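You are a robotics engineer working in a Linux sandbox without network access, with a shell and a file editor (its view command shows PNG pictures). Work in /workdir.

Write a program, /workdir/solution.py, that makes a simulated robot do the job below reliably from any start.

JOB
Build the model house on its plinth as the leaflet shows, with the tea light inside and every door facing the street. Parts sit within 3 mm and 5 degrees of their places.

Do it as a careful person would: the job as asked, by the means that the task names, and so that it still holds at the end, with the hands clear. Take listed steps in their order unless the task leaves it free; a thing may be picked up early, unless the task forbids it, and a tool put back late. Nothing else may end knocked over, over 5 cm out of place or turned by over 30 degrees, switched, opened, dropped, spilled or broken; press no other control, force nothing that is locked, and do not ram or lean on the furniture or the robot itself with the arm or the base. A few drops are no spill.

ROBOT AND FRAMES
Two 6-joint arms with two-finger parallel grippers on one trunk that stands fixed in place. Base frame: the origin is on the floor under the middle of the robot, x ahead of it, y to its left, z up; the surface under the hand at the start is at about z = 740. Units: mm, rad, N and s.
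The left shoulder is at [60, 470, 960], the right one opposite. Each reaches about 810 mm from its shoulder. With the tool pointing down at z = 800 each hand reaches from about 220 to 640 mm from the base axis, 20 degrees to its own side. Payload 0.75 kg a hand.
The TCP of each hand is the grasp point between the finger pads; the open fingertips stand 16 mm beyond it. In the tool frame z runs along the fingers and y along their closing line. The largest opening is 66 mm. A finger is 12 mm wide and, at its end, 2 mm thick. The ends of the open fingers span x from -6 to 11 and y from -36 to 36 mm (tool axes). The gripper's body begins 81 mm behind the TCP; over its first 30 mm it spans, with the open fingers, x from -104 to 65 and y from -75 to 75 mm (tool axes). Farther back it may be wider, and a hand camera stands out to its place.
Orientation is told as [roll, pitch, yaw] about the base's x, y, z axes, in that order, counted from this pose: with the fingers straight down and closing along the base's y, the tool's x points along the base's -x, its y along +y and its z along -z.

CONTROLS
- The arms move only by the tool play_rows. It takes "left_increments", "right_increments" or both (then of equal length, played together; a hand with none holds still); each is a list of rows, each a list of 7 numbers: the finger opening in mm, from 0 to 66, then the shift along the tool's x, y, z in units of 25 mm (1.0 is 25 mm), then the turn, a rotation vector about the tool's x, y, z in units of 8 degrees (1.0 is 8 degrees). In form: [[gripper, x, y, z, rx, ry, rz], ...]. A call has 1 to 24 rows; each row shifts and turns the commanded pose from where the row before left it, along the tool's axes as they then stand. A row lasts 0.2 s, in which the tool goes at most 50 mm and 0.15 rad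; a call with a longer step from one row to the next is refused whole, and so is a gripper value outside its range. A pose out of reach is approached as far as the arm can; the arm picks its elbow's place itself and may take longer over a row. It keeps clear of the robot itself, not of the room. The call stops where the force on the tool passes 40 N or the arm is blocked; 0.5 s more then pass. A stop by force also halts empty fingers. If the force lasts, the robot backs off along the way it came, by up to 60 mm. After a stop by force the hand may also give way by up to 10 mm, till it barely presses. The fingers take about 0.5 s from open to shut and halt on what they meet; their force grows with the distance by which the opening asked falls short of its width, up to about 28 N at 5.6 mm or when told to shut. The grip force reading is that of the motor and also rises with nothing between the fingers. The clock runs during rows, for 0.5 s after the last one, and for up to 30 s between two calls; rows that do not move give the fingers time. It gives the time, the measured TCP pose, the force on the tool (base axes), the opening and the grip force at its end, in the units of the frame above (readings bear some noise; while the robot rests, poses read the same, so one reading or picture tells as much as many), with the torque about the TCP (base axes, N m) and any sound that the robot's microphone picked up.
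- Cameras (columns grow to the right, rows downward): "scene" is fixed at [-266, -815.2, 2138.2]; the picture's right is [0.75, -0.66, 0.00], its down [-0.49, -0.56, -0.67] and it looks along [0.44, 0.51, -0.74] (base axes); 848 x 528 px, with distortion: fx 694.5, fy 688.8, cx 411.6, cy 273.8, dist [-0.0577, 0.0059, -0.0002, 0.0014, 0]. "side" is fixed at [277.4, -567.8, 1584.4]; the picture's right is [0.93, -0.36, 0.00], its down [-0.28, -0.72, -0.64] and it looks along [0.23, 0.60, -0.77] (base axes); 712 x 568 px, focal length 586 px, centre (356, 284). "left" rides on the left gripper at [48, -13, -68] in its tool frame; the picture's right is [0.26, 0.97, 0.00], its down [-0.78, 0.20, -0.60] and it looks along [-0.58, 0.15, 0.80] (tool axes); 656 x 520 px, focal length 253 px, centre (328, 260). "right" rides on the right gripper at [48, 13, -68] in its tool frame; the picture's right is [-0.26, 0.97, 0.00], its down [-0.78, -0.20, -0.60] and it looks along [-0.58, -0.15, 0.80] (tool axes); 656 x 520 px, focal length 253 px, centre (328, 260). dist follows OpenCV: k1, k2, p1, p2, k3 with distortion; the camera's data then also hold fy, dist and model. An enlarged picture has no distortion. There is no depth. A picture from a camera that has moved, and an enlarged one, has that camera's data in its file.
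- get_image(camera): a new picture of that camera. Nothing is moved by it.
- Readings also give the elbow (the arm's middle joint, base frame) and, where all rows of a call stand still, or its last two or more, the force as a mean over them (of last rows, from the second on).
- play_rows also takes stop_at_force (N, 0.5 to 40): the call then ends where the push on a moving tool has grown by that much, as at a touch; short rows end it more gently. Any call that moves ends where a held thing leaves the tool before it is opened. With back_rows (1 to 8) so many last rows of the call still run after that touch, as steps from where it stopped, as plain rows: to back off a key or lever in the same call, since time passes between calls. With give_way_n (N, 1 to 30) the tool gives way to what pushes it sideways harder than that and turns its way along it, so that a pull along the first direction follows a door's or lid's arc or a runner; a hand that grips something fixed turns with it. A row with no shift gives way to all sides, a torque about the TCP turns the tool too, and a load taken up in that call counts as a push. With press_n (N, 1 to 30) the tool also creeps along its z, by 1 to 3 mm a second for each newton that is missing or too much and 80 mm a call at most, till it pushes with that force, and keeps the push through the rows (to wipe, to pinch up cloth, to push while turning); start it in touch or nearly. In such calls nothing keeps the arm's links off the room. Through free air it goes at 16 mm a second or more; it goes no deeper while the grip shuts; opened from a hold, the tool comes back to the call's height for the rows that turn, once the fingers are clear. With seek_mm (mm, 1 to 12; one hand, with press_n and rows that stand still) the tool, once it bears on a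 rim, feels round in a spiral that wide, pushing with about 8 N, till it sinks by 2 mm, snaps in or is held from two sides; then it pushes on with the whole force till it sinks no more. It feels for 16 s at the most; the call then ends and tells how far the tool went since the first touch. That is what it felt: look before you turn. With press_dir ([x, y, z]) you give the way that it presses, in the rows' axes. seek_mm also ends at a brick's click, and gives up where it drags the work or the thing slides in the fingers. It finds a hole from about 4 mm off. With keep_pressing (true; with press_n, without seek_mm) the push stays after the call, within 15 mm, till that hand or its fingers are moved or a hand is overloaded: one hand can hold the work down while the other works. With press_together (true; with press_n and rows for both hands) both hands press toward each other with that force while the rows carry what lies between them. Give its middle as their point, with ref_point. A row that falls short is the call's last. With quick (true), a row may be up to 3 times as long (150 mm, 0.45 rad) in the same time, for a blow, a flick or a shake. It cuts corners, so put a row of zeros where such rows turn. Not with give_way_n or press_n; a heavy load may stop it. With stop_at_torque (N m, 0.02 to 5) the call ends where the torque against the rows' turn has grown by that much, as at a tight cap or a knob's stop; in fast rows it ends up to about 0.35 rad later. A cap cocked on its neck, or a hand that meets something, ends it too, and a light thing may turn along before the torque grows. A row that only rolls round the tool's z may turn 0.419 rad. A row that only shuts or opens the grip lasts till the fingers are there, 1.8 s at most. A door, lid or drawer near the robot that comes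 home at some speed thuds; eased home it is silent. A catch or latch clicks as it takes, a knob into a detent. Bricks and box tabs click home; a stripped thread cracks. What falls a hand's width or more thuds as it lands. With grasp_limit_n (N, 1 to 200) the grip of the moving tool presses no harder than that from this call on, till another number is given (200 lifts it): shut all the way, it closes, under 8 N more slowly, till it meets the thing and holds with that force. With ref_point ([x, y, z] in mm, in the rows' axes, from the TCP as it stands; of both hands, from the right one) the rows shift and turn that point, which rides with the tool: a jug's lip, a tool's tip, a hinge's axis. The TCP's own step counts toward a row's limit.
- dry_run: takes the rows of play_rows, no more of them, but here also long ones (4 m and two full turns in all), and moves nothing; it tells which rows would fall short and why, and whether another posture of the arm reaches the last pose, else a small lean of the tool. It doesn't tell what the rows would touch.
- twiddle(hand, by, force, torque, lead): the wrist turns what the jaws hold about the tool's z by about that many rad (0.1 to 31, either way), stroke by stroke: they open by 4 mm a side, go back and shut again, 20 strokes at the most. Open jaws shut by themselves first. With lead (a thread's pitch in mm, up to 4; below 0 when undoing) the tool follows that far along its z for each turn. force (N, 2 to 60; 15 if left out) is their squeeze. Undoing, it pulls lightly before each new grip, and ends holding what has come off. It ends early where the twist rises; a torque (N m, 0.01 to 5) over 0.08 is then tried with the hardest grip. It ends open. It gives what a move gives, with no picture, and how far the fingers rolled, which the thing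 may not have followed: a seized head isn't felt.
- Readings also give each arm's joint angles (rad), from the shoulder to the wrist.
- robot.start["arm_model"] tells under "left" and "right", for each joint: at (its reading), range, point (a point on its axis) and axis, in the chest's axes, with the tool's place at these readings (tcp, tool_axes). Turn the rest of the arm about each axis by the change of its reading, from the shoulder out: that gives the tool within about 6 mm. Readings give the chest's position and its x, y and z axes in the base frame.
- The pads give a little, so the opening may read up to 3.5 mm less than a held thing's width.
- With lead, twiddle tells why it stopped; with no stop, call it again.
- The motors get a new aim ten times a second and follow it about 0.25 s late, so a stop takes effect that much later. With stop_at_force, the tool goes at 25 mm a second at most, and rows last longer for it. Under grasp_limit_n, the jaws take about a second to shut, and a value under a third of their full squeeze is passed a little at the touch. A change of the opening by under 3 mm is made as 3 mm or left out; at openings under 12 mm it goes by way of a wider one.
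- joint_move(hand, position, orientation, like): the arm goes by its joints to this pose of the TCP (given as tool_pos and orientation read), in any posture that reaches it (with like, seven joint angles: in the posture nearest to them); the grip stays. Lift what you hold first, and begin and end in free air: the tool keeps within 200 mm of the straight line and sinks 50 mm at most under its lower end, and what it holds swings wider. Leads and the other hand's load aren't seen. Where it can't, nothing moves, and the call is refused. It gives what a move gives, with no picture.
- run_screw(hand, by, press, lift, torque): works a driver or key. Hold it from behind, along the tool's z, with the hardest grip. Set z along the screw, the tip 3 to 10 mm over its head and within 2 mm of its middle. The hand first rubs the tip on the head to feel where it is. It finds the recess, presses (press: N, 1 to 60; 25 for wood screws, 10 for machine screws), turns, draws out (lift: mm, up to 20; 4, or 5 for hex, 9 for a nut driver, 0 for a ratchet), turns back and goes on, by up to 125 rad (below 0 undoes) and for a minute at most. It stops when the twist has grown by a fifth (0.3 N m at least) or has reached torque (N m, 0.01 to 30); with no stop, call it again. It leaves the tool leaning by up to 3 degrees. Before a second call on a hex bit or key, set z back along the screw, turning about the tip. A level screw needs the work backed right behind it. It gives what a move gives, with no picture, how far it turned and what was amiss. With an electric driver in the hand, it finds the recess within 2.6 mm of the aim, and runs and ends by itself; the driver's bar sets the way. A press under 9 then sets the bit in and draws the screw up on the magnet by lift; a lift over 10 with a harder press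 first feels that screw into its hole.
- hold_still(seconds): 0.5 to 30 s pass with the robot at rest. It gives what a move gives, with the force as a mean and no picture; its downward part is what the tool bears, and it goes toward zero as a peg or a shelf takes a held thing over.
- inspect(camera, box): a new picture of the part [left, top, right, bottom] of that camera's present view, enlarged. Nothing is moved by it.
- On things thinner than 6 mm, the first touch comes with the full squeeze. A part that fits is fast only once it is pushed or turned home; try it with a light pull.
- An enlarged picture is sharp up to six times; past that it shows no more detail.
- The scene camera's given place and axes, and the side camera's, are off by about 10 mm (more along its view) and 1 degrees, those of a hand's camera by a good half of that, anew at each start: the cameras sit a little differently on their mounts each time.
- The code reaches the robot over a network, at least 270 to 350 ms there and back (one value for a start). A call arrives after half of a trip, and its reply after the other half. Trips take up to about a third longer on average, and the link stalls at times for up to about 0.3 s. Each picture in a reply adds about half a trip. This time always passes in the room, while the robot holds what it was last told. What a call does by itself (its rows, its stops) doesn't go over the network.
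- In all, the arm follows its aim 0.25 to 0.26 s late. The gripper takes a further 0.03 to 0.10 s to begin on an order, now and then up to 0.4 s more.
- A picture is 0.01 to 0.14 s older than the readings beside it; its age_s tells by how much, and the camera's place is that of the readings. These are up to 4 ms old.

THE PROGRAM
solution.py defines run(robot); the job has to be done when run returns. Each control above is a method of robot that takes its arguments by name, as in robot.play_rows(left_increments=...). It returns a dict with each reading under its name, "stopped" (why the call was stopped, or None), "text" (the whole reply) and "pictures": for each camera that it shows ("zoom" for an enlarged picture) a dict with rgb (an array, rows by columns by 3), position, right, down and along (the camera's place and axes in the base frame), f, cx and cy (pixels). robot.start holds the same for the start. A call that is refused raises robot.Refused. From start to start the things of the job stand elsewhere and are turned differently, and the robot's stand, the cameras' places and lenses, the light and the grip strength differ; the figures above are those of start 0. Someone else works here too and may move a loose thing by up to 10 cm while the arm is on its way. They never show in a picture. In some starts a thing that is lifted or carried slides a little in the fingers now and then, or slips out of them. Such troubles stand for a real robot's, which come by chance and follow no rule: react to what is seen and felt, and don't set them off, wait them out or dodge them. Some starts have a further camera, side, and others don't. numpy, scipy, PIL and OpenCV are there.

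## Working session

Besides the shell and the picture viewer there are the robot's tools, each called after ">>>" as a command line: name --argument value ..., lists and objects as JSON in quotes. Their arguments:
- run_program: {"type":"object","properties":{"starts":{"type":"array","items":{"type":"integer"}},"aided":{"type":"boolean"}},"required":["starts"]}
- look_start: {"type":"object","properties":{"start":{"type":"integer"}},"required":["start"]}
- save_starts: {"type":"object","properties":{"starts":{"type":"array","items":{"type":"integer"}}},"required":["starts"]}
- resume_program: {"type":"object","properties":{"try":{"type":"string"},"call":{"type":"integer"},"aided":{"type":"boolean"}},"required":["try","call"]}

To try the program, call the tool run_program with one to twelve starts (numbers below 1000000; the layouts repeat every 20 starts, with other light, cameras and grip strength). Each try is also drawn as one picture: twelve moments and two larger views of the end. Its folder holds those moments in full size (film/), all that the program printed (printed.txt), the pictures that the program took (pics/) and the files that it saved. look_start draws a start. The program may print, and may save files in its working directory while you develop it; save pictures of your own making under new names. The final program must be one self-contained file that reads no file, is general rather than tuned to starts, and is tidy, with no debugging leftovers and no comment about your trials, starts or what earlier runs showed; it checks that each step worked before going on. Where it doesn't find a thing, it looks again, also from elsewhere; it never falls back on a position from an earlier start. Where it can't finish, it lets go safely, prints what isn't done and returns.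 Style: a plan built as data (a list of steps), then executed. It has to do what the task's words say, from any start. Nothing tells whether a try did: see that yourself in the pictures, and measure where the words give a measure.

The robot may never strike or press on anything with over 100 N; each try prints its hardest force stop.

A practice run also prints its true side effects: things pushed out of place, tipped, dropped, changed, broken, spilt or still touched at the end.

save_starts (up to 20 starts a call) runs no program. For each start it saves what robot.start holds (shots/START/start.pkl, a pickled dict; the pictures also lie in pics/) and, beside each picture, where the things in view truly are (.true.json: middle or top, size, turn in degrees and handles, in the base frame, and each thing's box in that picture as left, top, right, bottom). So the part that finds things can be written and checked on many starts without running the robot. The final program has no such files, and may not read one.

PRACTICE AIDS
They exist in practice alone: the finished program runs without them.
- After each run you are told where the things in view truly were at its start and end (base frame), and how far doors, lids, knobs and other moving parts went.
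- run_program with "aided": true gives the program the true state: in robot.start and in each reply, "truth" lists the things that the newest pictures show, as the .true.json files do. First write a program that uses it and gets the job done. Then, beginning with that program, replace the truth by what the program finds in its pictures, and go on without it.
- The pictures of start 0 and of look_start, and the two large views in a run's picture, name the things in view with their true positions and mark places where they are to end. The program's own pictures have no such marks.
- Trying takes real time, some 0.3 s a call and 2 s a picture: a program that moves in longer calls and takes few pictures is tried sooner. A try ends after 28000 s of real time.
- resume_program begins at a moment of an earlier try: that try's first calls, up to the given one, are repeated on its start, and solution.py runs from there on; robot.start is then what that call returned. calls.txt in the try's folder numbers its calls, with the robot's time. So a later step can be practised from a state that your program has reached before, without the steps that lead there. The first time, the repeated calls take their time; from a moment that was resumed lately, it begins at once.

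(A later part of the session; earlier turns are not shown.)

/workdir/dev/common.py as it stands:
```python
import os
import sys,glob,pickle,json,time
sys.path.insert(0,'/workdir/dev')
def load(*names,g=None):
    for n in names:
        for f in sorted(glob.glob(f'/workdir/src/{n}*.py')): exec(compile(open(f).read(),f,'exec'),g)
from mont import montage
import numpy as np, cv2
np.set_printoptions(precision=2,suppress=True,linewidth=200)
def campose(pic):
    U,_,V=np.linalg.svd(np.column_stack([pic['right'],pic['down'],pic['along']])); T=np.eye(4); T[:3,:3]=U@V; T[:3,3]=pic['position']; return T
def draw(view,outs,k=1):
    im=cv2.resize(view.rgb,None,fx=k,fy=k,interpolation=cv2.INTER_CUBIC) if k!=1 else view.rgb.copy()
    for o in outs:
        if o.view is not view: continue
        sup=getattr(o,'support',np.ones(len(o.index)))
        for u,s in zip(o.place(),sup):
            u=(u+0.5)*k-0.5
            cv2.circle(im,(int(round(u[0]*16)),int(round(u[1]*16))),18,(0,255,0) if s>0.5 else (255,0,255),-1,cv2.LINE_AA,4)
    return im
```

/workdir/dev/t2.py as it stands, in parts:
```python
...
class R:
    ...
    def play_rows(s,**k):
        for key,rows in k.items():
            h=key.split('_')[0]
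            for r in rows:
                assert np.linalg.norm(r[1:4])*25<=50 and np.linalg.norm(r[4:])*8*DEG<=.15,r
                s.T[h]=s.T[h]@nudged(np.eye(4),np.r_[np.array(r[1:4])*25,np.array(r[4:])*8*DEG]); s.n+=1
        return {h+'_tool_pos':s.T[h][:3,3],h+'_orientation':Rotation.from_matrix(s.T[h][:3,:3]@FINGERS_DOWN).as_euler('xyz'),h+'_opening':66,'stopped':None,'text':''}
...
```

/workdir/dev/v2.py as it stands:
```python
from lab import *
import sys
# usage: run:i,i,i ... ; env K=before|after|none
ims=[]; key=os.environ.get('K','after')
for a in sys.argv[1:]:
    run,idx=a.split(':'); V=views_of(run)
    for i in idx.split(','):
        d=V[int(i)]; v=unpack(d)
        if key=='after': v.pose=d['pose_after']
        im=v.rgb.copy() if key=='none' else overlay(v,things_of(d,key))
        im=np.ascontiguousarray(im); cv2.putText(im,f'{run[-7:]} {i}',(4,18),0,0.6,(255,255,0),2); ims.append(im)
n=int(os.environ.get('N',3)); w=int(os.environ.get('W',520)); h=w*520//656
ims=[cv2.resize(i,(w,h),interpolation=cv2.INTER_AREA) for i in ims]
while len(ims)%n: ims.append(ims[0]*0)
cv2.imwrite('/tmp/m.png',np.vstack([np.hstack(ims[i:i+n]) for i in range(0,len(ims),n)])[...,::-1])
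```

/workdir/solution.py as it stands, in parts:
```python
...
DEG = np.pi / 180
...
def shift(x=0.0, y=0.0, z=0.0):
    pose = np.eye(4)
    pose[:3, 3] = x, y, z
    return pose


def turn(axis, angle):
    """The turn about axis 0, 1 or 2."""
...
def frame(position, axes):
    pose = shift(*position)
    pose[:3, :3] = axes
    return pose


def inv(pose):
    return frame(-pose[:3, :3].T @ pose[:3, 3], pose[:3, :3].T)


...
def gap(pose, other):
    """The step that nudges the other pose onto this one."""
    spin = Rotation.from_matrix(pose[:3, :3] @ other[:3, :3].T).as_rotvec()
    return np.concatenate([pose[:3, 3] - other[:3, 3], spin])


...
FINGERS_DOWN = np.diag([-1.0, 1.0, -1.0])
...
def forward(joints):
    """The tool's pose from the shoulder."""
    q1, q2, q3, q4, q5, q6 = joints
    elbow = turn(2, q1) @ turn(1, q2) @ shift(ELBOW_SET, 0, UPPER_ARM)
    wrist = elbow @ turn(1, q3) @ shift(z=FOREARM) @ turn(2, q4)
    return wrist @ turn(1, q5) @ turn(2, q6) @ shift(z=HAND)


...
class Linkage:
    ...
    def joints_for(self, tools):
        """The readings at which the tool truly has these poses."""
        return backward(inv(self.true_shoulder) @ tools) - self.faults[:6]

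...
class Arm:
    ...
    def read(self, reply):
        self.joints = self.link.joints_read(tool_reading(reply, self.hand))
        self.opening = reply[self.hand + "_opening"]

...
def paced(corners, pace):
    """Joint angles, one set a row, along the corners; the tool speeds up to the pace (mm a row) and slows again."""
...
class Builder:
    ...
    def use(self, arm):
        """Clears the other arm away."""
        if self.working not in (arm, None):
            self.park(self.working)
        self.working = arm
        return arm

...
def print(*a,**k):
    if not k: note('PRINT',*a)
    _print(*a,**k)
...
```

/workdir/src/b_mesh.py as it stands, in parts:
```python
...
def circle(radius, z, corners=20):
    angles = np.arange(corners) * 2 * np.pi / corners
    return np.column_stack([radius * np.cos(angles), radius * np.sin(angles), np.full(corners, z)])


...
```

View /tmp/m.png

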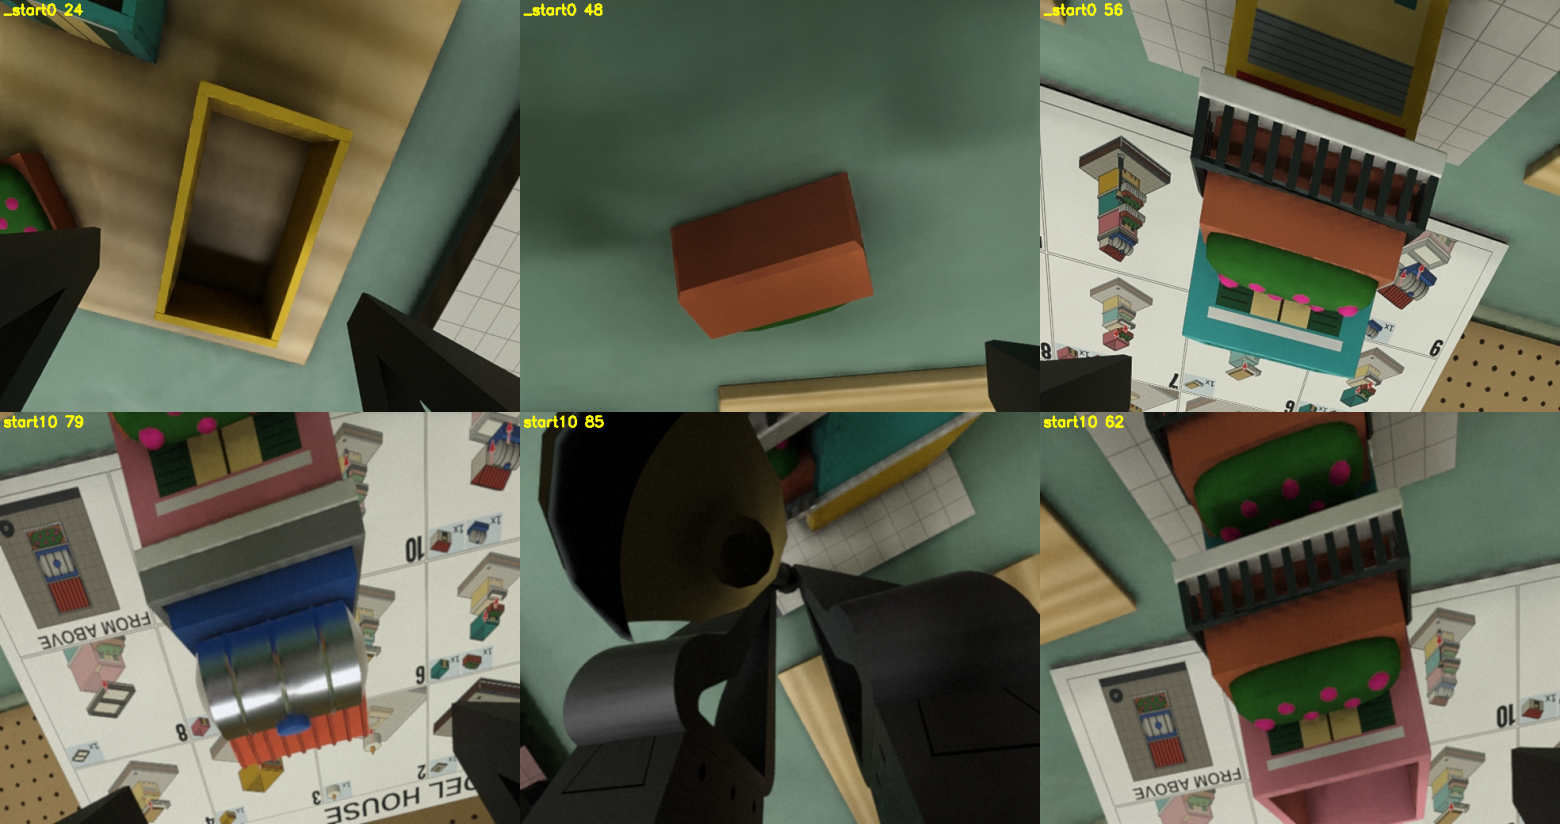

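```bash
cd /workdir; awk -F'[][ ]+' '($2>=123&&$2<=132)||($2>=145&&$2<=153)||($2>=184&&$2<=193)||($2>=289&&$2<=297)||($2>=398&&$2<=407)||($2>=498&&$2<=509)' runs/009_start10/notes.txt | grep 'slide' | sed 's/ \+/ /g; s/slide //' | cut -c1-150; grep -h 'STOP' runs/009_start0/notes.txt | head -1 | cut -c300-
```

```text
[124 319s] [ 0. -0. -12.3] miss [-1.6 -2.7 -5.3] [-0.6 0.4 -0.1] F [-6.2, -9.1, 3.2] lag [ -3.5 9.7 -28.1 20.2 13.1 -25.9]
[125 321s] [1.6 2.7 0. ] miss [0.5 1.2 0.7] [0.1 0.1 0.2] F [-10.5, -13.9, 3.1] lag [ -3.6 9.3 -25.7 25.4 11. -33.1]
[126 322s] [-0.5 -1.2 0. ] miss [1.2 0.2 0.8] [ 0.2 -0.4 -0.3] F [11.1, 14.5, -5.8] lag [ -2.9 34.4 -34.2 18.5 7.3 -22.8]
[127 324s] [-1.2 -0.2 0. ] miss [-1. -1.1 -1.8] [-0.1 0.3 -0.4] F [8.5, 10.6, -6.9] lag [ -2.7 37.9 -36.3 15.8 12.7 -13.7]
[128 325s] [1. 1.1 0. ] miss [-0.7 0.3 0.1] [0. 0. 0.2] F [10.2, 12.8, -7.5] lag [ -2.7 35.1 -28. 18.7 8.2 -24. ]
[129 327s] [ 0.7 -0.3 0. ] miss [-0.9 0. -0.3] [ 0. -0. -0.] F [-6.4, -7.9, 2.3] lag [ -1.7 6.8 -18.2 16.8 5.7 -19.3]
[130 329s] [ 0.9 -0. 0. ] miss [-0.7 -0.4 0.8] [-0. 0.2 -0.2] F [-11.3, -13.0, 3.4] lag [ 6.4 4.5 -18.2 20.1 11.3 -17.5]
[131 330s] [ 0.7 0.4 -6. ] miss [ 0.3 -1.2 -0.4] [-0.3 0.1 -0.1] F [-7.5, -9.9, 4.7] lag [ 5.2 5.6 -23.6 21.9 16.4 -29.2]
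[132 332s] [-0.3 1.2 -4.6] miss [ 0.6 -0.6 1.6] [-0.2 -0. -0.2] F [-12.1, -17.3, 7.1] lag [ -4.5 4.9 -28.3 24.4 23.1 -34.7]
[146 360s] [ -2.4 0.4 -11.8] miss [-1.4 -1.6 -3.7] [-0.5 0.4 -0.1] F [-6.4, -9.6, 2.5] lag [ -6.1 8.4 -26.8 13.4 11.9 -21.3]
[147 361s] [ 1.4 1.6 -0.8] miss [-0.6 -0.5 -1.3] [-0. 0. -0.4] F [-2.4, -3.8, 2.4] lag [ -4.9 10.6 -30. 10.6 16.8 -12.9]
[148 363s] [0.6 0.5 0. ] miss [-0.4 0.8 -0.2] [-0.1 -0. -0. ] F [-6.5, -7.6, 2.0] lag [ 4.6 12.1 -31.9 11.2 19.7 -9. ]
[149 365s] [ 0.4 -0.8 0. ] miss [ 0.5 0.8 -0.7] [0.1 0.1 0.3] F [11.9, 16.7, -4.7] lag [ 4.3 37.2 -33.6 15.5 15.1 -15.9]
[150 366s] [-0.5 -0.8 0. ] miss [-0.3 -2.4 -2. ] [-0.5 0. 0.1] F [14.2, 15.0, -5.3] lag [ -7.4 34.1 -19.7 8.8 2.4 -14.3]
[151 368s] [0.3 2.4 0. ] miss [-0.6 1.2 1.9] [ 0.1 -0.1 -0.3] F [-2.1, -4.2, 2.7] lag [ -5.4 10.3 -21.5 8.6 10.4 -9.7]
[152 370s] [ 0.6 -1.2 0. ] miss [0.6 1.7 0.2] [ 0.2 -0. 0.2] F [11.8, 15.9, -5.2] lag [ 4.7 41.7 -41.6 13.3 15.4 -14.7]
[153 372s] [-0.6 -1.7 -6. ] miss [ 0.1 -2.3 0.2] [-0.3 0.2 0.1] F [-8.8, -11.9, 5.0] lag [ 1.8 4.4 -33.3 14.7 14.8 -21.6]
[185 454s] [-1.9 -1.4 -9.6] miss [-0.9 1.8 -0.1] [0. 0.4 0.5] F [2.8, 2.3, 2.4] lag [ -6.6 4.4 -34.5 25.6 12.2 -29.5]
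[186 455s] [ 0.9 -1.8 -4.4] miss [0.8 0.6 0.3] [ 0.1 -0.5 0.1] F [1.2, 1.8, 3.4] lag [ -6.1 4.1 -30.3 12.6 7.3 -16.9]
[187 457s] [-0.8 -0.6 0. ] miss [-0.2 -0.8 -3.6] [-0.2 0.6 0.2] F [-6.3, -8.4, 1.2] lag [ 2.5 8.1 -19.5 13.8 4.8 -15. ]
[188 458s] [0.2 0.8 0. ] miss [-0.4 -0.8 1.7] [-0.2 0.1 -0.1] F [4.3, 2.4, 2.8] lag [ -6.4 5.8 -30.9 19.1 8.4 -25.5]
[189 459s] [0.4 0.8 0. ] miss [-0.5 -1.8 -0.6] [-0.4 0.1 -0.3] F [-6.7, -8.7, 2.0] lag [ -6.2 7.8 -32.8 18.2 17.7 -25.4]
[190 461s] [0.5 1.8 0. ] miss [-0.6 0.9 -0.1] [0.1 0. 0.3] F [-4.0, -4.0, 2.1] lag [ -6.1 5.6 -27.9 18.6 13.3 -24. ]
[191 462s] [ 0.6 -0.9 0. ] miss [0.4 0.8 0.6] [ 0.2 -0.2 0. ] F [-2.0, -3.8, 2.9] lag [ -6.2 4.5 -19.9 14.2 2.8 -18.2]
[192 464s] [-0.4 -0.8 -6. ] miss [1.1 1.9 4. ] [ 0.1 -0.8 0.5] F [2.6, 3.1, 6.2] lag [ -4.7 -0.6 -28.8 2.9 7.6 -17.4]
[193 465s] [-1.1 -1.9 -6. ] miss [ 1. -1.1 -1.4] [ 0.2 0.3 -0.7] F [-9.2, -11.3, 3.3] lag [ 1.2 7.5 -34.3 14.1 13.3 -24.1]
[290 679s] [ 0.7 0.7 -8.1] miss [-0.7 -2.3 -2.7] [-0.3 0.1 -0.3] F [1.3, -1.2, 2.3] lag [ -3.2 7.2 -24.8 19.3 12.3 -20.7]
[291 681s] [ 0.7 2.3 -1.8] miss [1.5 0.3 2.8] [ 0.2 -0.4 -0.4] F [-11.6, -15.0, 0.4] lag [ -3. 9.8 -20.5 15.5 18.9 -14.1]
[292 682s] [-1.5 -0.3 0. ] miss [-0.7 1.4 -6. ] [0.1 0.3 0.3] F [8.6, 10.5, -3.1] lag [ -2.7 32.9 -26.7 9.5 7.8 -5.3]
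[293 684s] [ 0.7 -1.4 0. ] miss [-0. 1.1 1.6] [ 0.2 -0.1 0.1] F [9.2, 11.7, -3.4] lag [ -2.5 31.5 -26. 19.9 5.3 -20.1]
[294 685s] [ 0. -1.1 0. ] miss [-0.4 -2.3 0.3] [-0.7 -0. -0.3] F [0.7, -0.5, -2.8] lag [ -2.1 31.5 -26.8 16.5 17.1 -7.4]
[295 687s] [0.4 2.3 0. ] miss [-0.6 1. -2.2] [-0.2 0.1 0.6] F [11.8, 16.6, -4.7] lag [ 4.4 31.9 -22.2 9.8 9. -11.1]
[296 689s] [ 0.6 -1. 0. ] miss [-0.6 0. -0.4] [0. 0.1 0.3] F [-5.0, -6.6, 0.3] lag [ 3.6 4.8 -8.5 20.8 2.5 -20.7]
[297 690s] [ 0.6 -0. -5.6] miss [ 1. -1.3 2.1] [-0.3 -0.3 -0.3] F [-10.9, -14.0, 1.2] lag [ 4. 3.6 -10.5 13.6 8.2 -18.8]
[399 908s] [ 6.9 -3.1 -10.9] miss [-0.8 -0.1 -0.1] [ 0.4 -0.1 0.2] F [1.6, 3.6, 2.1] lag [ 7. -7.3 -6.5 9.4 -0. -6. ]
[400 909s] [ 0.8 0.1 -4.4] miss [-1.2 -2.5 -3.8] [-0.3 0.3 -0.1] F [-6.0, -7.6, 0.9] lag [ 5.9 -8.5 6.1 8.4 -2.2 -4.5]
[401 910s] [1.2 2.5 0. ] miss [ 0.6 0.8 -0.9] [-0.1 0.1 -0. ] F [-8.6, -11.8, 1.4] lag [ -3.8 -1.8 -3.5 13.6 7.4 -12.1]
[402 912s] [-0.6 -0.8 0. ] miss [0.5 3. 3.9] [ 0.2 -0.3 0.3] F [9.9, 13.4, -2.8] lag [ -1.2 29.4 -21.5 14.3 9.3 -18.3]
[403 914s] [-0.5 -3. 0. ] miss [-1.8 -1.8 -2.1] [-0.4 0.5 -0. ] F [6.7, 11.3, -4.5] lag [ 6.7 27.6 -16. 7.5 1.4 -2.9]
[404 916s] [1.8 1.8 0. ] miss [ 1.1 1. -1.5] [ 0.2 0.2 -0.3] F [-6.4, -7.0, 0.6] lag [ 6.1 5.8 -15. 21.3 13.9 -20.2]
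[405 918s] [-1.1 -1. 0. ] miss [1.7 1.5 1.1] [ 0.4 -0.6 0.1] F [9.7, 13.4, -2.4] lag [ -3.6 30. -19.5 9.8 8. -8.6]
[499 1103s] [ 1.4 2.1 -9.7] miss [-0.6 0.8 5. ] [ 0.3 -0.1 0.3] F [-7.7, -11.3, 0.6] lag [ -1.4 3.3 -10. 14.6 5.6 -14.8]
[500 1105s] [ 0.6 -0.8 -9.5] miss [-0. 0.3 -1.4] [-0.2 0.2 -0. ] F [-11.1, -15.3, -0.4] lag [ -1. 9.8 -18.9 19.2 10.9 -22.8]
[501 1106s] [ 0. -0.3 -6. ] miss [2. 1.7 6. ] [ 0.5 -0.8 -0.2] F [-6.7, -8.8, 2.3] lag [ -0.2 13.3 -38.1 12.1 15.5 -18.4]
[505 1112s] [ 1.1 2.2 -5.8] miss [-1.4 -0.5 -7.1] [-1. 0.8 0.2] F [-11.5, -16.2, -0.1] lag [ -0.8 17.8 -30.7 19.5 16.1 -27.8]
[506 1115s] [1.4 0.5 0. ] miss [ 0.3 0.8 -1.7] [ 0.3 -0.4 0.1] F [13.8, 17.5, -2.6] lag [ 9.5 36.2 -19.2 6.7 6.7 -8.2]
[507 1116s] [-0.3 -0.8 0. ] miss [-0.3 -0.1 3.1] [ 0.4 -0.1 -0.2] F [-8.7, -9.9, -1.8] lag [10.7 10.2 -3.2 -0.7 4.9 6.1]
[508 1118s] [ 0.3 0.1 -6. ] miss [ 0.7 -0.8 0.9] [ 0.1 -0.2 -0.1] F [-5.6, -5.5, 1.4] lag [ 9.2 7.4 -19.6 6.1 8.6 -1.8]
[509 1120s] [-0.7 0.8 -5.1] miss [ 0.1 -0.6 2.2] [-0.1 -0.1 -0.1] F [-9.8, -13.9, 2.2] lag [ -0.9 5.3 -22.7 4.1 12.9 -8.2]
_elbow: [202.0, 203.9, 1012.0] left hand out of reach, approached as far as the arm can: row 6 (row 6: joint 2 at its end (1 is at the shoulder); short by 6.0 mm and 0.017 rad) right_tool_pos: [327.7, -324.0, 1021.4] right
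```

```bash
cd /workdir; cat dev/build.py; cat > dev/x1.py <<'E'
import pickle
def run(robot):
    arm=Arm(robot,'right'); LOG=[]
    def play(cmds,tag):
        rep=None
        for first in range(0,len(cmds),24):
            rows=[]
            for c in cmds[first:first+24]:
                st=inv(forward(arm.command))@forward(c); sp=Rotation.from_matrix(st[:3,:3]).as_rotvec()
                rows.append([float(v) for v in (40,*st[:3,3]/25,*sp/(8*DEG))]); arm.command=c
            rep=robot.play_rows(right_increments=rows); arm.read(rep)
        LOG.append(dict(tag=tag,cmds=np.array(cmds),q=arm.joints,qr=rep['right_joint angles'],F=rep['right_contact_force'],M=rep['right_moment'],t=rep['clock'],stop=rep['stopped'],oor='out of reach' in rep['text']))
    rng=np.random.default_rng(1)
    def pose(x,y,z,p,yaw=0): return shift(x,y,z)@turn(2,yaw*DEG)@turn(1,-p*DEG)@frame([0,0,0],FINGERS_DOWN)
    for k,P in enumerate([pose(555,-22,850,50),pose(545,-22,940,60),pose(560,-260,850,25)]):
        q0=arm.link.joints_for(P); play(paced([arm.command,q0+[0,-.15,0,0,0,0],q0],30),('go',k))
        for i in range(3): play([q0],('rest',k))
        if k==0:
          for j in range(6):
            A=[12,28,22,16,16,16][j]; n=7 if j!=1 else 10
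            for a in np.r_[np.linspace(0,A,n+1)[1:],np.linspace(A,-A,2*n+1)[1:],np.linspace(-A,A,2*n+1)[1:],np.linspace(A,0,n+1)[1:]]:
                play([q0+np.eye(6)[j]*a*1e-3],('ramp',k,j))
        H=np.array([5,15,10,6,8,7])*1e-3
        for name,amps in dict(none=[],a=[1.6,-1.4,1.2,-1.0,.85,-.7,.55,-.4],b=np.linspace(1.8,.5,16)*(-1)**np.arange(16),c=np.repeat(np.linspace(1.4,.6,8)*(-1)**np.arange(8),2),d=np.linspace(3,.6,22)*(-1)**np.arange(22)).items():
            for i in range(14):
                g=arm.link.joints_for(shift(*rng.normal(size=3)*2)@P)
                play([g+a*H*[1,1,-1,1,1,-1] for a in amps]+[g],('dither',k,name))
    pickle.dump(LOG,open('log.pkl','wb'))
E
python3 dev/build.py x1.py; tail -3 solution.py | cut -c1-100
```

```text
import glob,sys
files=sorted(glob.glob('/workdir/src/*.py'))+['/workdir/dev/'+a for a in sys.argv[1:]]
open('/workdir/solution.py','w').write('\n\n'.join(open(f).read() for f in files))
                g=arm.link.joints_for(shift(*rng.normal(size=3)*2)@P)
                play([g+a*H*[1,1,-1,1,1,-1] for a in amps]+[g],('dither',k,name))
    pickle.dump(LOG,open('log.pkl','wb'))
```

>>> run_program --starts '[0,3]'

```text
start 0: the program ran to its end; ended at 1033 s after 492 calls; force stops 0; side effects: none; picture: runs/010_start0/film.png
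truly, at the start (base frame, mm): tea light middle [468.0, 336.0, 766.0], turned 155.0 degrees; shop storey middle [574.0, 116.0, 771.0], turned -90.0 degrees; teal storey middle [603.0, 218.0, 771.0], turned -90.0 degrees; pink storey middle [654.0, 324.0, 771.0], turned -67.0 degrees; flower trough middle [494.0, 228.0, 763.0], turned -146.0 degrees; flower trough middle [530.0, 332.0, 763.0], turned -127.0 degrees; balcony floor middle [601.0, -172.0, 760.0], turned -90.0 degrees; balcony floor middle [601.0, -262.0, 760.0], turned -90.0 degrees; roof terrace middle [513.0, -350.0, 758.0], turned -90.0 degrees; stair hut middle [467.0, -161.0, 770.0], turned 15.0 degrees; water tank middle [488.0, -262.0, 769.0], turned -90.0 degrees; street lamp middle [623.0, -347.0, 811.0], turned -90.0 degrees; storey board middle [558.0, 218.0, 744.0], turned -90.0 degrees; street plinth middle [548.0, -22.0, 757.0], turned -90.0 degrees; balcony board middle [558.0, -262.0, 752.0], turned -90.0 degrees; orange t-shirt middle [559.0, 506.0, 772.0], its own corners (two of the hem, then the upper outer ends) [[563.0, 427.0, 741.0], [555.0, 499.0, 741.0], [657.0, 555.0, 741.0], [482.0, 451.0, 741.0]], the middle of its top edge [581.0, 590.0, 745.0], 20% lying open
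truly, at the end (base frame, mm): tea light middle [468.0, 336.0, 766.0], turned 155.0 degrees; shop storey middle [574.0, 116.0, 771.0], turned -90.0 degrees; teal storey middle [603.0, 218.0, 771.0], turned -90.0 degrees; pink storey middle [654.0, 324.0, 771.0], turned -67.0 degrees; flower trough middle [494.0, 228.0, 763.0], turned -146.0 degrees; flower trough middle [530.0, 332.0, 763.0], turned -127.0 degrees; balcony floor middle [601.0, -172.0, 760.0], turned -90.0 degrees; balcony floor middle [601.0, -262.0, 760.0], turned -90.0 degrees; roof terrace middle [513.0, -350.0, 758.0], turned -90.0 degrees; stair hut middle [467.0, -161.0, 770.0], turned 15.0 degrees; water tank middle [488.0, -262.0, 769.0], turned -90.0 degrees; street lamp middle [623.0, -347.0, 811.0], turned -90.0 degrees; balcony board middle [558.0, -262.0, 752.0], turned -90.0 degrees; street plinth middle [548.0, -22.0, 757.0], turned -90.0 degrees; checked napkin middle [573.0, -484.0, 765.0], its own corners [[550.0, -581.0, 761.0], [614.0, -478.0, 740.0], [524.0, -388.0, 740.0], [470.0, -527.0, 741.0]], 24% lying open; storey board middle [558.0, 218.0, 744.0], turned -90.0 degrees

start 3: the program ran to its end; ended at 1073 s after 492 calls; force stops 0; side effects: none; picture: runs/010_start3/film.png
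truly, at the start (base frame, mm): tea light middle [496.0, 73.0, 762.0], turned 115.0 degrees; shop storey middle [595.0, 131.0, 771.0], turned -88.0 degrees; teal storey middle [627.0, 224.0, 771.0], turned -111.0 degrees; pink storey middle [463.0, 302.0, 771.0], turned 109.0 degrees; flower trough middle [500.0, 180.0, 763.0], turned -168.0 degrees; flower trough middle [479.0, 230.0, 763.0], turned -25.0 degrees; balcony floor middle [567.0, -173.0, 760.0], turned -71.0 degrees; balcony floor middle [601.0, -262.0, 760.0], turned -90.0 degrees; roof terrace middle [513.0, -350.0, 758.0], turned -90.0 degrees; stair hut middle [458.0, -195.0, 770.0], turned 94.0 degrees; water tank middle [474.0, -268.0, 769.0], turned -157.0 degrees; street lamp middle [623.0, -347.0, 811.0], turned -90.0 degrees; storey board middle [547.0, 217.0, 744.0], turned -88.0 degrees; street plinth middle [548.0, -22.0, 757.0], turned -90.0 degrees
truly, at the end (base frame, mm): tea light middle [496.0, 73.0, 762.0], turned 115.0 degrees; shop storey middle [595.0, 131.0, 771.0], turned -88.0 degrees; teal storey middle [627.0, 224.0, 771.0], turned -111.0 degrees; pink storey middle [463.0, 302.0, 771.0], turned 109.0 degrees; flower trough middle [500.0, 180.0, 763.0], turned -168.0 degrees; flower trough middle [479.0, 230.0, 763.0], turned -25.0 degrees; balcony floor middle [567.0, -173.0, 760.0], turned -71.0 degrees; balcony floor middle [601.0, -262.0, 760.0], turned -90.0 degrees; roof terrace middle [513.0, -350.0, 758.0], turned -90.0 degrees; stair hut middle [458.0, -195.0, 770.0], turned 94.0 degrees; water tank middle [474.0, -268.0, 769.0], turned -157.0 degrees; street lamp middle [623.0, -347.0, 811.0], turned -90.0 degrees; balcony board middle [558.0, -262.0, 752.0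], turned -90.0 degrees; checked napkin middle [573.0, -484.0, 764.0], its own corners [[554.0, -579.0, 751.0], [614.0, -478.0, 740.0], [524.0, -388.0, 740.0], [471.0, -527.0, 741.0]], 24% lying open; street plinth middle [548.0, -22.0, 757.0], turned -90.0 degrees; model house leaflet middle [827.0, -40.0, 873.0], turned -90.0 degrees
```

```bash
cd /workdir; cat > dev/x1a.py <<'E'
from lab import *
import matplotlib; matplotlib.use('Agg'); import matplotlib.pyplot as plt
fig,ax=plt.subplots(4,6,figsize=(16,9))
for r,s in enumerate((0,3)):
    L=pickle.load(open(f'runs/010_start{s}/log.pkl','rb'))
    for j in range(6):
        D=[d for d in L if d['tag']==('ramp',0,j)]
        c=np.array([d['cmds'][-1] for d in D]); q=np.array([d['q'] for d in D]); c0=c[-1]
        ax[2*r,j].plot((c-c0)[:,j]*1e3,(q-c0)[:,j]*1e3,'.-'); ax[2*r,j].grid(); ax[2*r,j].set_title(f's{s} q{j+1}')
        ax[2*r+1,j].plot((q-q[0])*1e3)
    for k in range(3):
        for name in 'none','a','b','c','d':
            D=[d for d in L if d['tag']==('dither',k,name)]
            lag=np.array([d['q']-d['cmds'][-1] for d in D])*1e3; e=np.array([gap(forward(d['q']),forward(d['cmds'][-1]))[:3] for d in D])
            print(s,k,name,'lag',lag.mean(0).round(0),'sd',lag.std(0).round(1),'xyz sd',e.std(0).round(1),sum(d['oor'] for d in D))
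plt.tight_layout(); plt.savefig('/tmp/m.png',dpi=85)
E
python3 dev/x1a.py
```

```text
Traceback (most recent call last):
  File "/workdir/dev/x1a.py", line 2, in <module>
    import matplotlib; matplotlib.use('Agg'); import matplotlib.pyplot as plt
    ^^^^^^^^^^^^^^^^^
ModuleNotFoundError: No module named 'matplotlib'
```

```bash
cd /workdir; cat >> dev/lab.py <<'E'
def plot(series,w=260,h=200,title=''):
    im=np.full((h,w,3),255,np.uint8); xs=np.concatenate([s[0] for s in series]); ys=np.concatenate([s[1] for s in series])
    x0,x1,y0,y1=xs.min(),xs.max()+1e-9,ys.min(),ys.max()+1e-9
    cols=[(200,0,0),(0,150,0),(0,0,220),(0,160,200),(180,0,180),(120,120,0)]
    for (x,y),c in zip(series,cols*3):
        p=np.column_stack([10+(np.array(x)-x0)/(x1-x0)*(w-20),h-10-(np.array(y)-y0)/(y1-y0)*(h-40)]).astype(np.int32)
        cv2.polylines(im,[p],False,c,1,cv2.LINE_AA)
        for u in p: cv2.circle(im,tuple(map(int,u)),1,c,-1)
    cv2.putText(im,f'{title} x{x0:.0f}..{x1:.0f} y{y0:.0f}..{y1:.0f}',(2,14),0,0.42,(0,0,0),1,cv2.LINE_AA); return im
E
cat > dev/x1a.py <<'E'
from lab import *
rows=[]
for r,s in enumerate((0,3)):
    L=pickle.load(open(f'runs/010_start{s}/log.pkl','rb')); A=[];B=[]
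    for j in range(6):
        D=[d for d in L if d['tag']==('ramp',0,j)]
        c=np.array([d['cmds'][-1] for d in D]); q=np.array([d['q'] for d in D]); c0=c[-1]
        A.append(plot([((c-c0)[:,j]*1e3,(q-c0)[:,j]*1e3)],title=f's{s} q{j+1}'))
        B.append(plot([(np.arange(len(q)),(q-q[0])[:,i]*1e3) for i in range(6)]))
    rows+=[np.hstack(A),np.hstack(B)]
    for k in range(3):
        for name in 'none','a','b','c','d':
            D=[d for d in L if d['tag']==('dither',k,name)]
            lag=np.array([d['q']-d['cmds'][-1] for d in D])*1e3; e=np.array([gap(forward(d['q']),forward(d['cmds'][-1]))[:3] for d in D])
            print(s,k,name,'lag',lag.mean(0).round(0),'sd',lag.std(0).round(1),'xyz sd',e.std(0).round(1),sum(d['oor'] for d in D))
cv2.imwrite('/tmp/m.png',np.vstack(rows))
E
python3 dev/x1a.py | sed 's/  */ /g'
```

```text
0 0 none lag [ -1. 12. -16. 14. 11. -12.] sd [2.7 9. 9.3 3.1 2.9 5.7] xyz sd [1.7 1.3 4.3] 0
0 0 a lag [ -1. 15. -11. 13. 5. -10.] sd [1.1 4.3 2.8 4. 3. 3.5] xyz sd [0.7 0.9 2.6] 0
0 0 b lag [ -1. 17. -15. 15. 6. -11.] sd [1.5 3.3 5.2 3.6 3.4 3.6] xyz sd [1. 1. 3.3] 0
0 0 c lag [ -2. 17. -17. 13. 6. -11.] sd [1.1 2.7 4.5 2.3 4.3 3.2] xyz sd [0.8 0.9 1.3] 0
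0 0 d lag [ -2. 19. -18. 15. 5. -12.] sd [1. 3.7 3.5 3. 2.7 3.7] xyz sd [0.6 0.8 2. ] 0
0 1 none lag [ -3. 6. -12. 9. 1. -6.] sd [2.8 4.4 6.3 2.6 1.8 4.4] xyz sd [1.6 1.4 2.8] 0
0 1 a lag [-1. 15. -8. 9. 2. -3.] sd [1.5 4.5 3.2 3. 2.4 3.3] xyz sd [0.7 1. 2.7] 0
0 1 b lag [-1. 12. 0. 5. -2. 3.] sd [1. 3. 4.6 2.5 2.7 2.8] xyz sd [0.7 0.6 1.8] 0
0 1 c lag [-3. 10. 2. 3. -5. 3.] sd [1.2 2.1 5.5 2.8 2.5 3.8] xyz sd [0.6 0.9 1.2] 0
0 1 d lag [-1. 12. -3. 2. -3. 4.] sd [1.3 2.1 3.8 2. 3.2 2.5] xyz sd [0.7 0.7 1.8] 0
0 2 none lag [ -2. 4. 4. 18. -7. -12.] sd [3.3 6.2 7.8 2.5 2.5 5. ] xyz sd [1.7 2. 2.5] 0
0 2 a lag [ -1. 12. 2. 17. -10. -7.] sd [1.4 3.2 3.1 2.9 3.1 3.2] xyz sd [0.8 0.9 1.2] 0
0 2 b lag [ -2. 10. 4. 16. -10. -7.] sd [1.1 2. 1.8 2.4 3.9 2.8] xyz sd [0.8 0.5 1.1] 0
0 2 c lag [ -2. 7. 6. 15. -12. -7.] sd [1.4 2.4 2.9 2.7 2.6 3.1] xyz sd [0.7 0.6 0.7] 0
0 2 d lag [-1. 8. 4. 16. -9. -7.] sd [1.4 2.3 2.2 2.5 4.2 3.2] xyz sd [0.7 0.9 0.9] 0
3 0 none lag [ -0. 13. -11. 16. 6. -13.] sd [2.7 9.6 9.8 3.8 2.5 6.3] xyz sd [1.5 1.1 4.1] 0
3 0 a lag [ 0. 17. -11. 13. 5. -7.] sd [2.2 5.4 3.1 4.1 3.4 4.2] xyz sd [1.2 1.4 3.5] 0
3 0 b lag [ 1. 15. -11. 15. 6. -8.] sd [1.9 3.4 3.5 3.2 3.3 3.3] xyz sd [1.1 1. 2.6] 0
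3 0 c lag [ -0. 17. -10. 13. 4. -5.] sd [0.8 2. 3. 3.5 3.9 2.6] xyz sd [0.6 0.7 1.3] 0
3 0 d lag [ -1. 18. -14. 17. 5. -9.] sd [1.1 2. 3.9 2.7 3.1 2.7] xyz sd [0.8 0.9 1.8] 0
3 1 none lag [-5. 7. -7. 9. 2. 1.] sd [2.7 4.7 6.3 2.3 2.4 4.1] xyz sd [1.3 1.3 2.5] 0
3 1 a lag [-2. 14. -5. 10. 0. -2.] sd [2.7 4.5 2.6 3. 1.9 2.5] xyz sd [1.3 1.5 2.3] 0
3 1 b lag [-2. 13. 2. 8. -2. 2.] sd [1.9 3.8 3.3 2.7 3. 2.4] xyz sd [0.9 1.1 1.8] 0
3 1 c lag [-3. 11. 3. 4. -4. 5.] sd [1.2 1.8 3.3 3.6 2.9 4.1] xyz sd [0.5 0.9 1.1] 0
3 1 d lag [-1. 12. -3. 6. -2. 3.] sd [1. 1.9 4.3 3.6 1.9 4.4] xyz sd [0.5 0.8 0.9] 0
3 2 none lag [-3. 6. 4. 20. -4. -6.] sd [3.3 6.8 8. 2. 2.6 3.7] xyz sd [1.8 2.1 3. ] 0
3 2 a lag [-2. 13. 3. 19. -9. -8.] sd [1.8 3.9 2.1 3.6 3.9 2.6] xyz sd [0.9 1. 2. ] 0
3 2 b lag [ -2. 12. 2. 20. -8. -10.] sd [2.1 2.3 2.5 4.1 2.7 4.1] xyz sd [0.9 1.1 1.2] 0
3 2 c lag [ -4. 10. 5. 20. -12. -10.] sd [1.3 0.9 1.9 3.2 2.2 3.8] xyz sd [0.6 0.7 0.7] 0
3 2 d lag [ -3. 11. 1. 21. -7. -11.] sd [0.8 1.4 2.3 3.2 2.7 2.8] xyz sd [0.6 0.5 0.6] 0
```

View /tmp/m.png

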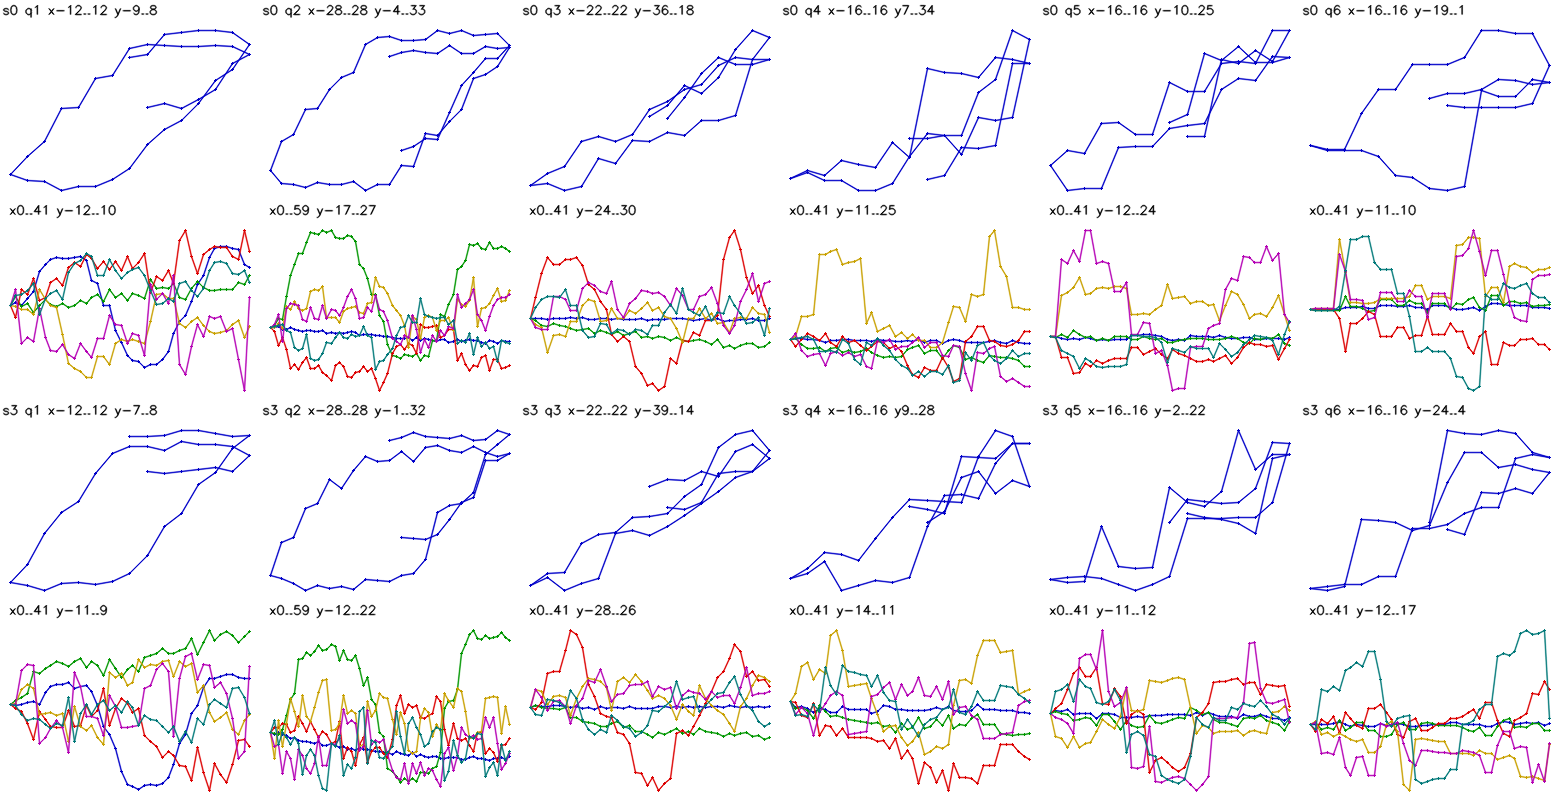

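```bash
cd /workdir; cat > dev/x1b.py <<'E'
from lab import *
def jac(q): return np.column_stack([gap(forward(q+e*1e-5),forward(q))/1e-5 for e in np.eye(6)])
for s in (0,3):
    L=pickle.load(open(f'runs/010_start{s}/log.pkl','rb'))
    for tag in [('ramp',0,j) for j in range(6)]+[('dither',k,n) for k in (0,2) for n in ('none','c')]:
        D=[d for d in L if d['tag']==tag]
        c=np.array([d['cmds'][-1] for d in D]); q=np.array([d['q'] for d in D]); J=jac(q.mean(0))
        tau=np.array([jac(d['q']).T@np.r_[np.array(d['F'])/1e3,d['M']] for d in D])
        lag=q-c; rest=lag[:,2:]@J[:,2:].T
        R=turn(2,-q[0,0])[:3,:3]
        print(s,tag,'rest rad/tan/z',(rest[:,:3]@R.T).std(0).round(2),'ang',(rest[:,3:].std(0)*1e3).round(1),'tau lo',tau.min(0).round(2)[:5],'hi',tau.max(0).round(2)[:5])
    D=[d for d in L if d['tag'][0]!='go' and d['tag'][1]==0]
    lag=np.array([d['q']-d['cmds'][-1] for d in D]); tau=np.array([jac(d['q']).T@np.r_[np.array(d['F'])/1e3,d['M']] for d in D])
    for j in range(6):
        p=np.polyfit(tau[:,j],lag[:,j]*1e3,1); print('  j',j+1,'mrad/Nm',p.round(1),'res',(lag[:,j]*1e3-np.polyval(p,tau[:,j])).std().round(1),'corr',np.corrcoef(tau[:,j],lag[:,j])[0,1].round(2))
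    print(np.abs(np.array([np.array(d['qr'])[[0,1,3,4,5,6]] for d in D])-np.array([d['q'] for d in D])).std(0)*1e3, D[0]['qr'],D[0]['q'])
E
python3 dev/x1b.py | sed 's/  */ /g'
```

```text
0 ('ramp', 0, 0) rest rad/tan/z [0.59 0.34 0.84] ang [2. 2.3 2.6] tau lo [-2.3 -1.81 -2.46 -0.48 -1.82] hi [1.75 0.65 2.19 0.44 2.24]
0 ('ramp', 0, 1) rest rad/tan/z [0.7 0.36 1.43] ang [2.2 2.5 3. ] tau lo [-1.9 -1.85 -2.7 -0.48 -3. ] hi [2.58 2.93 3.05 0.61 2.65]
0 ('ramp', 0, 2) rest rad/tan/z [1.43 0.47 2.18] ang [5.9 4.4 3.4] tau lo [-1.53 -0.94 -2.91 -0.37 -3.2 ] hi [2.69 3.19 2.9 0.69 1.77]
0 ('ramp', 0, 3) rest rad/tan/z [0.73 0.57 1.17] ang [3.3 4.2 3.4] tau lo [-1.57 -0.97 -2.47 -0.42 -2. ] hi [1.68 1.72 2.63 0.77 1.89]
0 ('ramp', 0, 4) rest rad/tan/z [0.76 0.43 0.45] ang [2.7 1.9 3.5] tau lo [-2.25 -0.92 -2.46 -0.38 -1.98] hi [1.81 1.75 3.04 0.69 2.28]
0 ('ramp', 0, 5) rest rad/tan/z [0.48 0.25 0.59] ang [5.6 2.1 4.3] tau lo [-1.6 -1. -1.49 -0.36 -1.19] hi [1.22 1.07 2.51 0.48 1.93]
0 ('dither', 0, 'none') rest rad/tan/z [1.79 0.36 3.26] ang [4.9 4.5 3.3] tau lo [-2.13 -0.82 -2.97 -0.34 -3.11] hi [2.43 1.23 3.14 0.5 2.91]
0 ('dither', 0, 'c') rest rad/tan/z [1.14 0.41 1.62] ang [3. 2.9 3.6] tau lo [-1.72 -0.49 -2.22 -0.31 -1.89] hi [1.48 1.32 2.48 0.65 1.83]
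0 ('dither', 2, 'none') rest rad/tan/z [2.37 0.27 2.45] ang [3.4 5.6 3.6] tau lo [-1.22 -1.2 -2.46 -0.34 -1.33] hi [0.4 1.43 3.19 0.34 1.87]
0 ('dither', 2, 'c') rest rad/tan/z [0.82 0.32 0.86] ang [2. 2.2 2.4] tau lo [-0.53 -0.37 -2.45 -0.26 -1.35] hi [0.39 1.18 1.26 0.1 0.5 ]
 j 1 mrad/Nm [ 0.2 -0.2] res 2.2 corr 0.1
 j 2 mrad/Nm [ 5.1 11.4] res 5.4 corr 0.67
 j 3 mrad/Nm [ 0.6 -13.7] res 4.5 corr 0.2
 j 4 mrad/Nm [ 6. 12.5] res 3.7 corr 0.41
 j 5 mrad/Nm [1.5 5.7] res 3.7 corr 0.46
 j 6 mrad/Nm [ 10.6 -11.7] res 4.3 corr 0.19
[0.34 0.78 1.22 0.99 0.83 1.27] [0.918, 0.974, 0.0, 0.93, -0.922, 0.864, 1.414] [ 0.92 0.97 0.93 -0.92 0.86 1.42]
3 ('ramp', 0, 0) rest rad/tan/z [0.72 0.36 1.18] ang [2.7 2.9 3.1] tau lo [-2.47 -1.6 -2.36 -0.4 -1.55] hi [1.72 0.86 2.99 0.49 2.72]
3 ('ramp', 0, 1) rest rad/tan/z [0.53 0.48 1.17] ang [2.4 2.8 2.8] tau lo [-2.25 -2.02 -2.94 -0.34 -3.11] hi [2.72 3.59 3.37 0.75 2.77]
3 ('ramp', 0, 2) rest rad/tan/z [1.35 0.41 2.17] ang [4.9 5.4 2.2] tau lo [-1.61 -0.99 -3.06 -0.44 -3.15] hi [2.66 3.95 2.92 0.89 1.49]
3 ('ramp', 0, 3) rest rad/tan/z [0.91 0.4 1.36] ang [3.6 4.1 2.9] tau lo [-1.6 -0.98 -2.35 -0.49 -1.95] hi [2.03 2.76 2.92 0.63 1.76]
3 ('ramp', 0, 4) rest rad/tan/z [0.74 0.33 1.36] ang [2.3 1.5 3.2] tau lo [-1.63 -0.91 -2.22 -0.32 -2.09] hi [1.87 1.44 2.95 0.49 2.34]
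3 ('ramp', 0, 5) rest rad/tan/z [0.52 0.32 0.78] ang [3.3 2.4 3.4] tau lo [-1.79 -1.23 -2.07 -0.4 -1.61] hi [1.79 1.14 2.99 0.56 2.41]
3 ('dither', 0, 'none') rest rad/tan/z [1.81 0.22 3.22] ang [4. 3.4 2. ] tau lo [-2. -1.24 -2.67 -0.5 -3. ] hi [2.76 2.66 3.3 0.55 2.81]
3 ('dither', 0, 'c') rest rad/tan/z [0.66 0.31 0.96] ang [1.9 2.6 3.3] tau lo [-1.51 -0.58 -1.9 -0.3 -1.89] hi [1.63 1.71 2.67 0.64 1.89]
3 ('dither', 2, 'none') rest rad/tan/z [2.4 0.24 2.49] ang [3.3 5.5 3. ] tau lo [-0.89 -1.11 -2.72 -0.24 -1.43] hi [0.43 1.71 3.43 0.29 1.88]
3 ('dither', 2, 'c') rest rad/tan/z [0.6 0.35 0.57] ang [1.9 2.3 2.6] tau lo [-0.53 -0.16 -1.31 -0.1 -0.82] hi [0.76 1.09 1.57 0.25 0.69]
 j 1 mrad/Nm [0.2 1. ] res 2.2 corr 0.09
 j 2 mrad/Nm [ 4.6 12.6] res 5.8 corr 0.61
 j 3 mrad/Nm [ 1.1 -12.6] res 4.3 corr 0.38
 j 4 mrad/Nm [ 4.3 14.8] res 4.1 corr 0.28
 j 5 mrad/Nm [1. 4.9] res 3.5 corr 0.37
 j 6 mrad/Nm [ 2.8 -9.8] res 4.7 corr 0.03
[0.34 0.95 1.48 1.15 0.86 1.28] [0.923, 0.97, 0.0, 0.939, -0.923, 0.857, 1.421] [ 0.92 0.97 0.94 -0.92 0.86 1.42]
```

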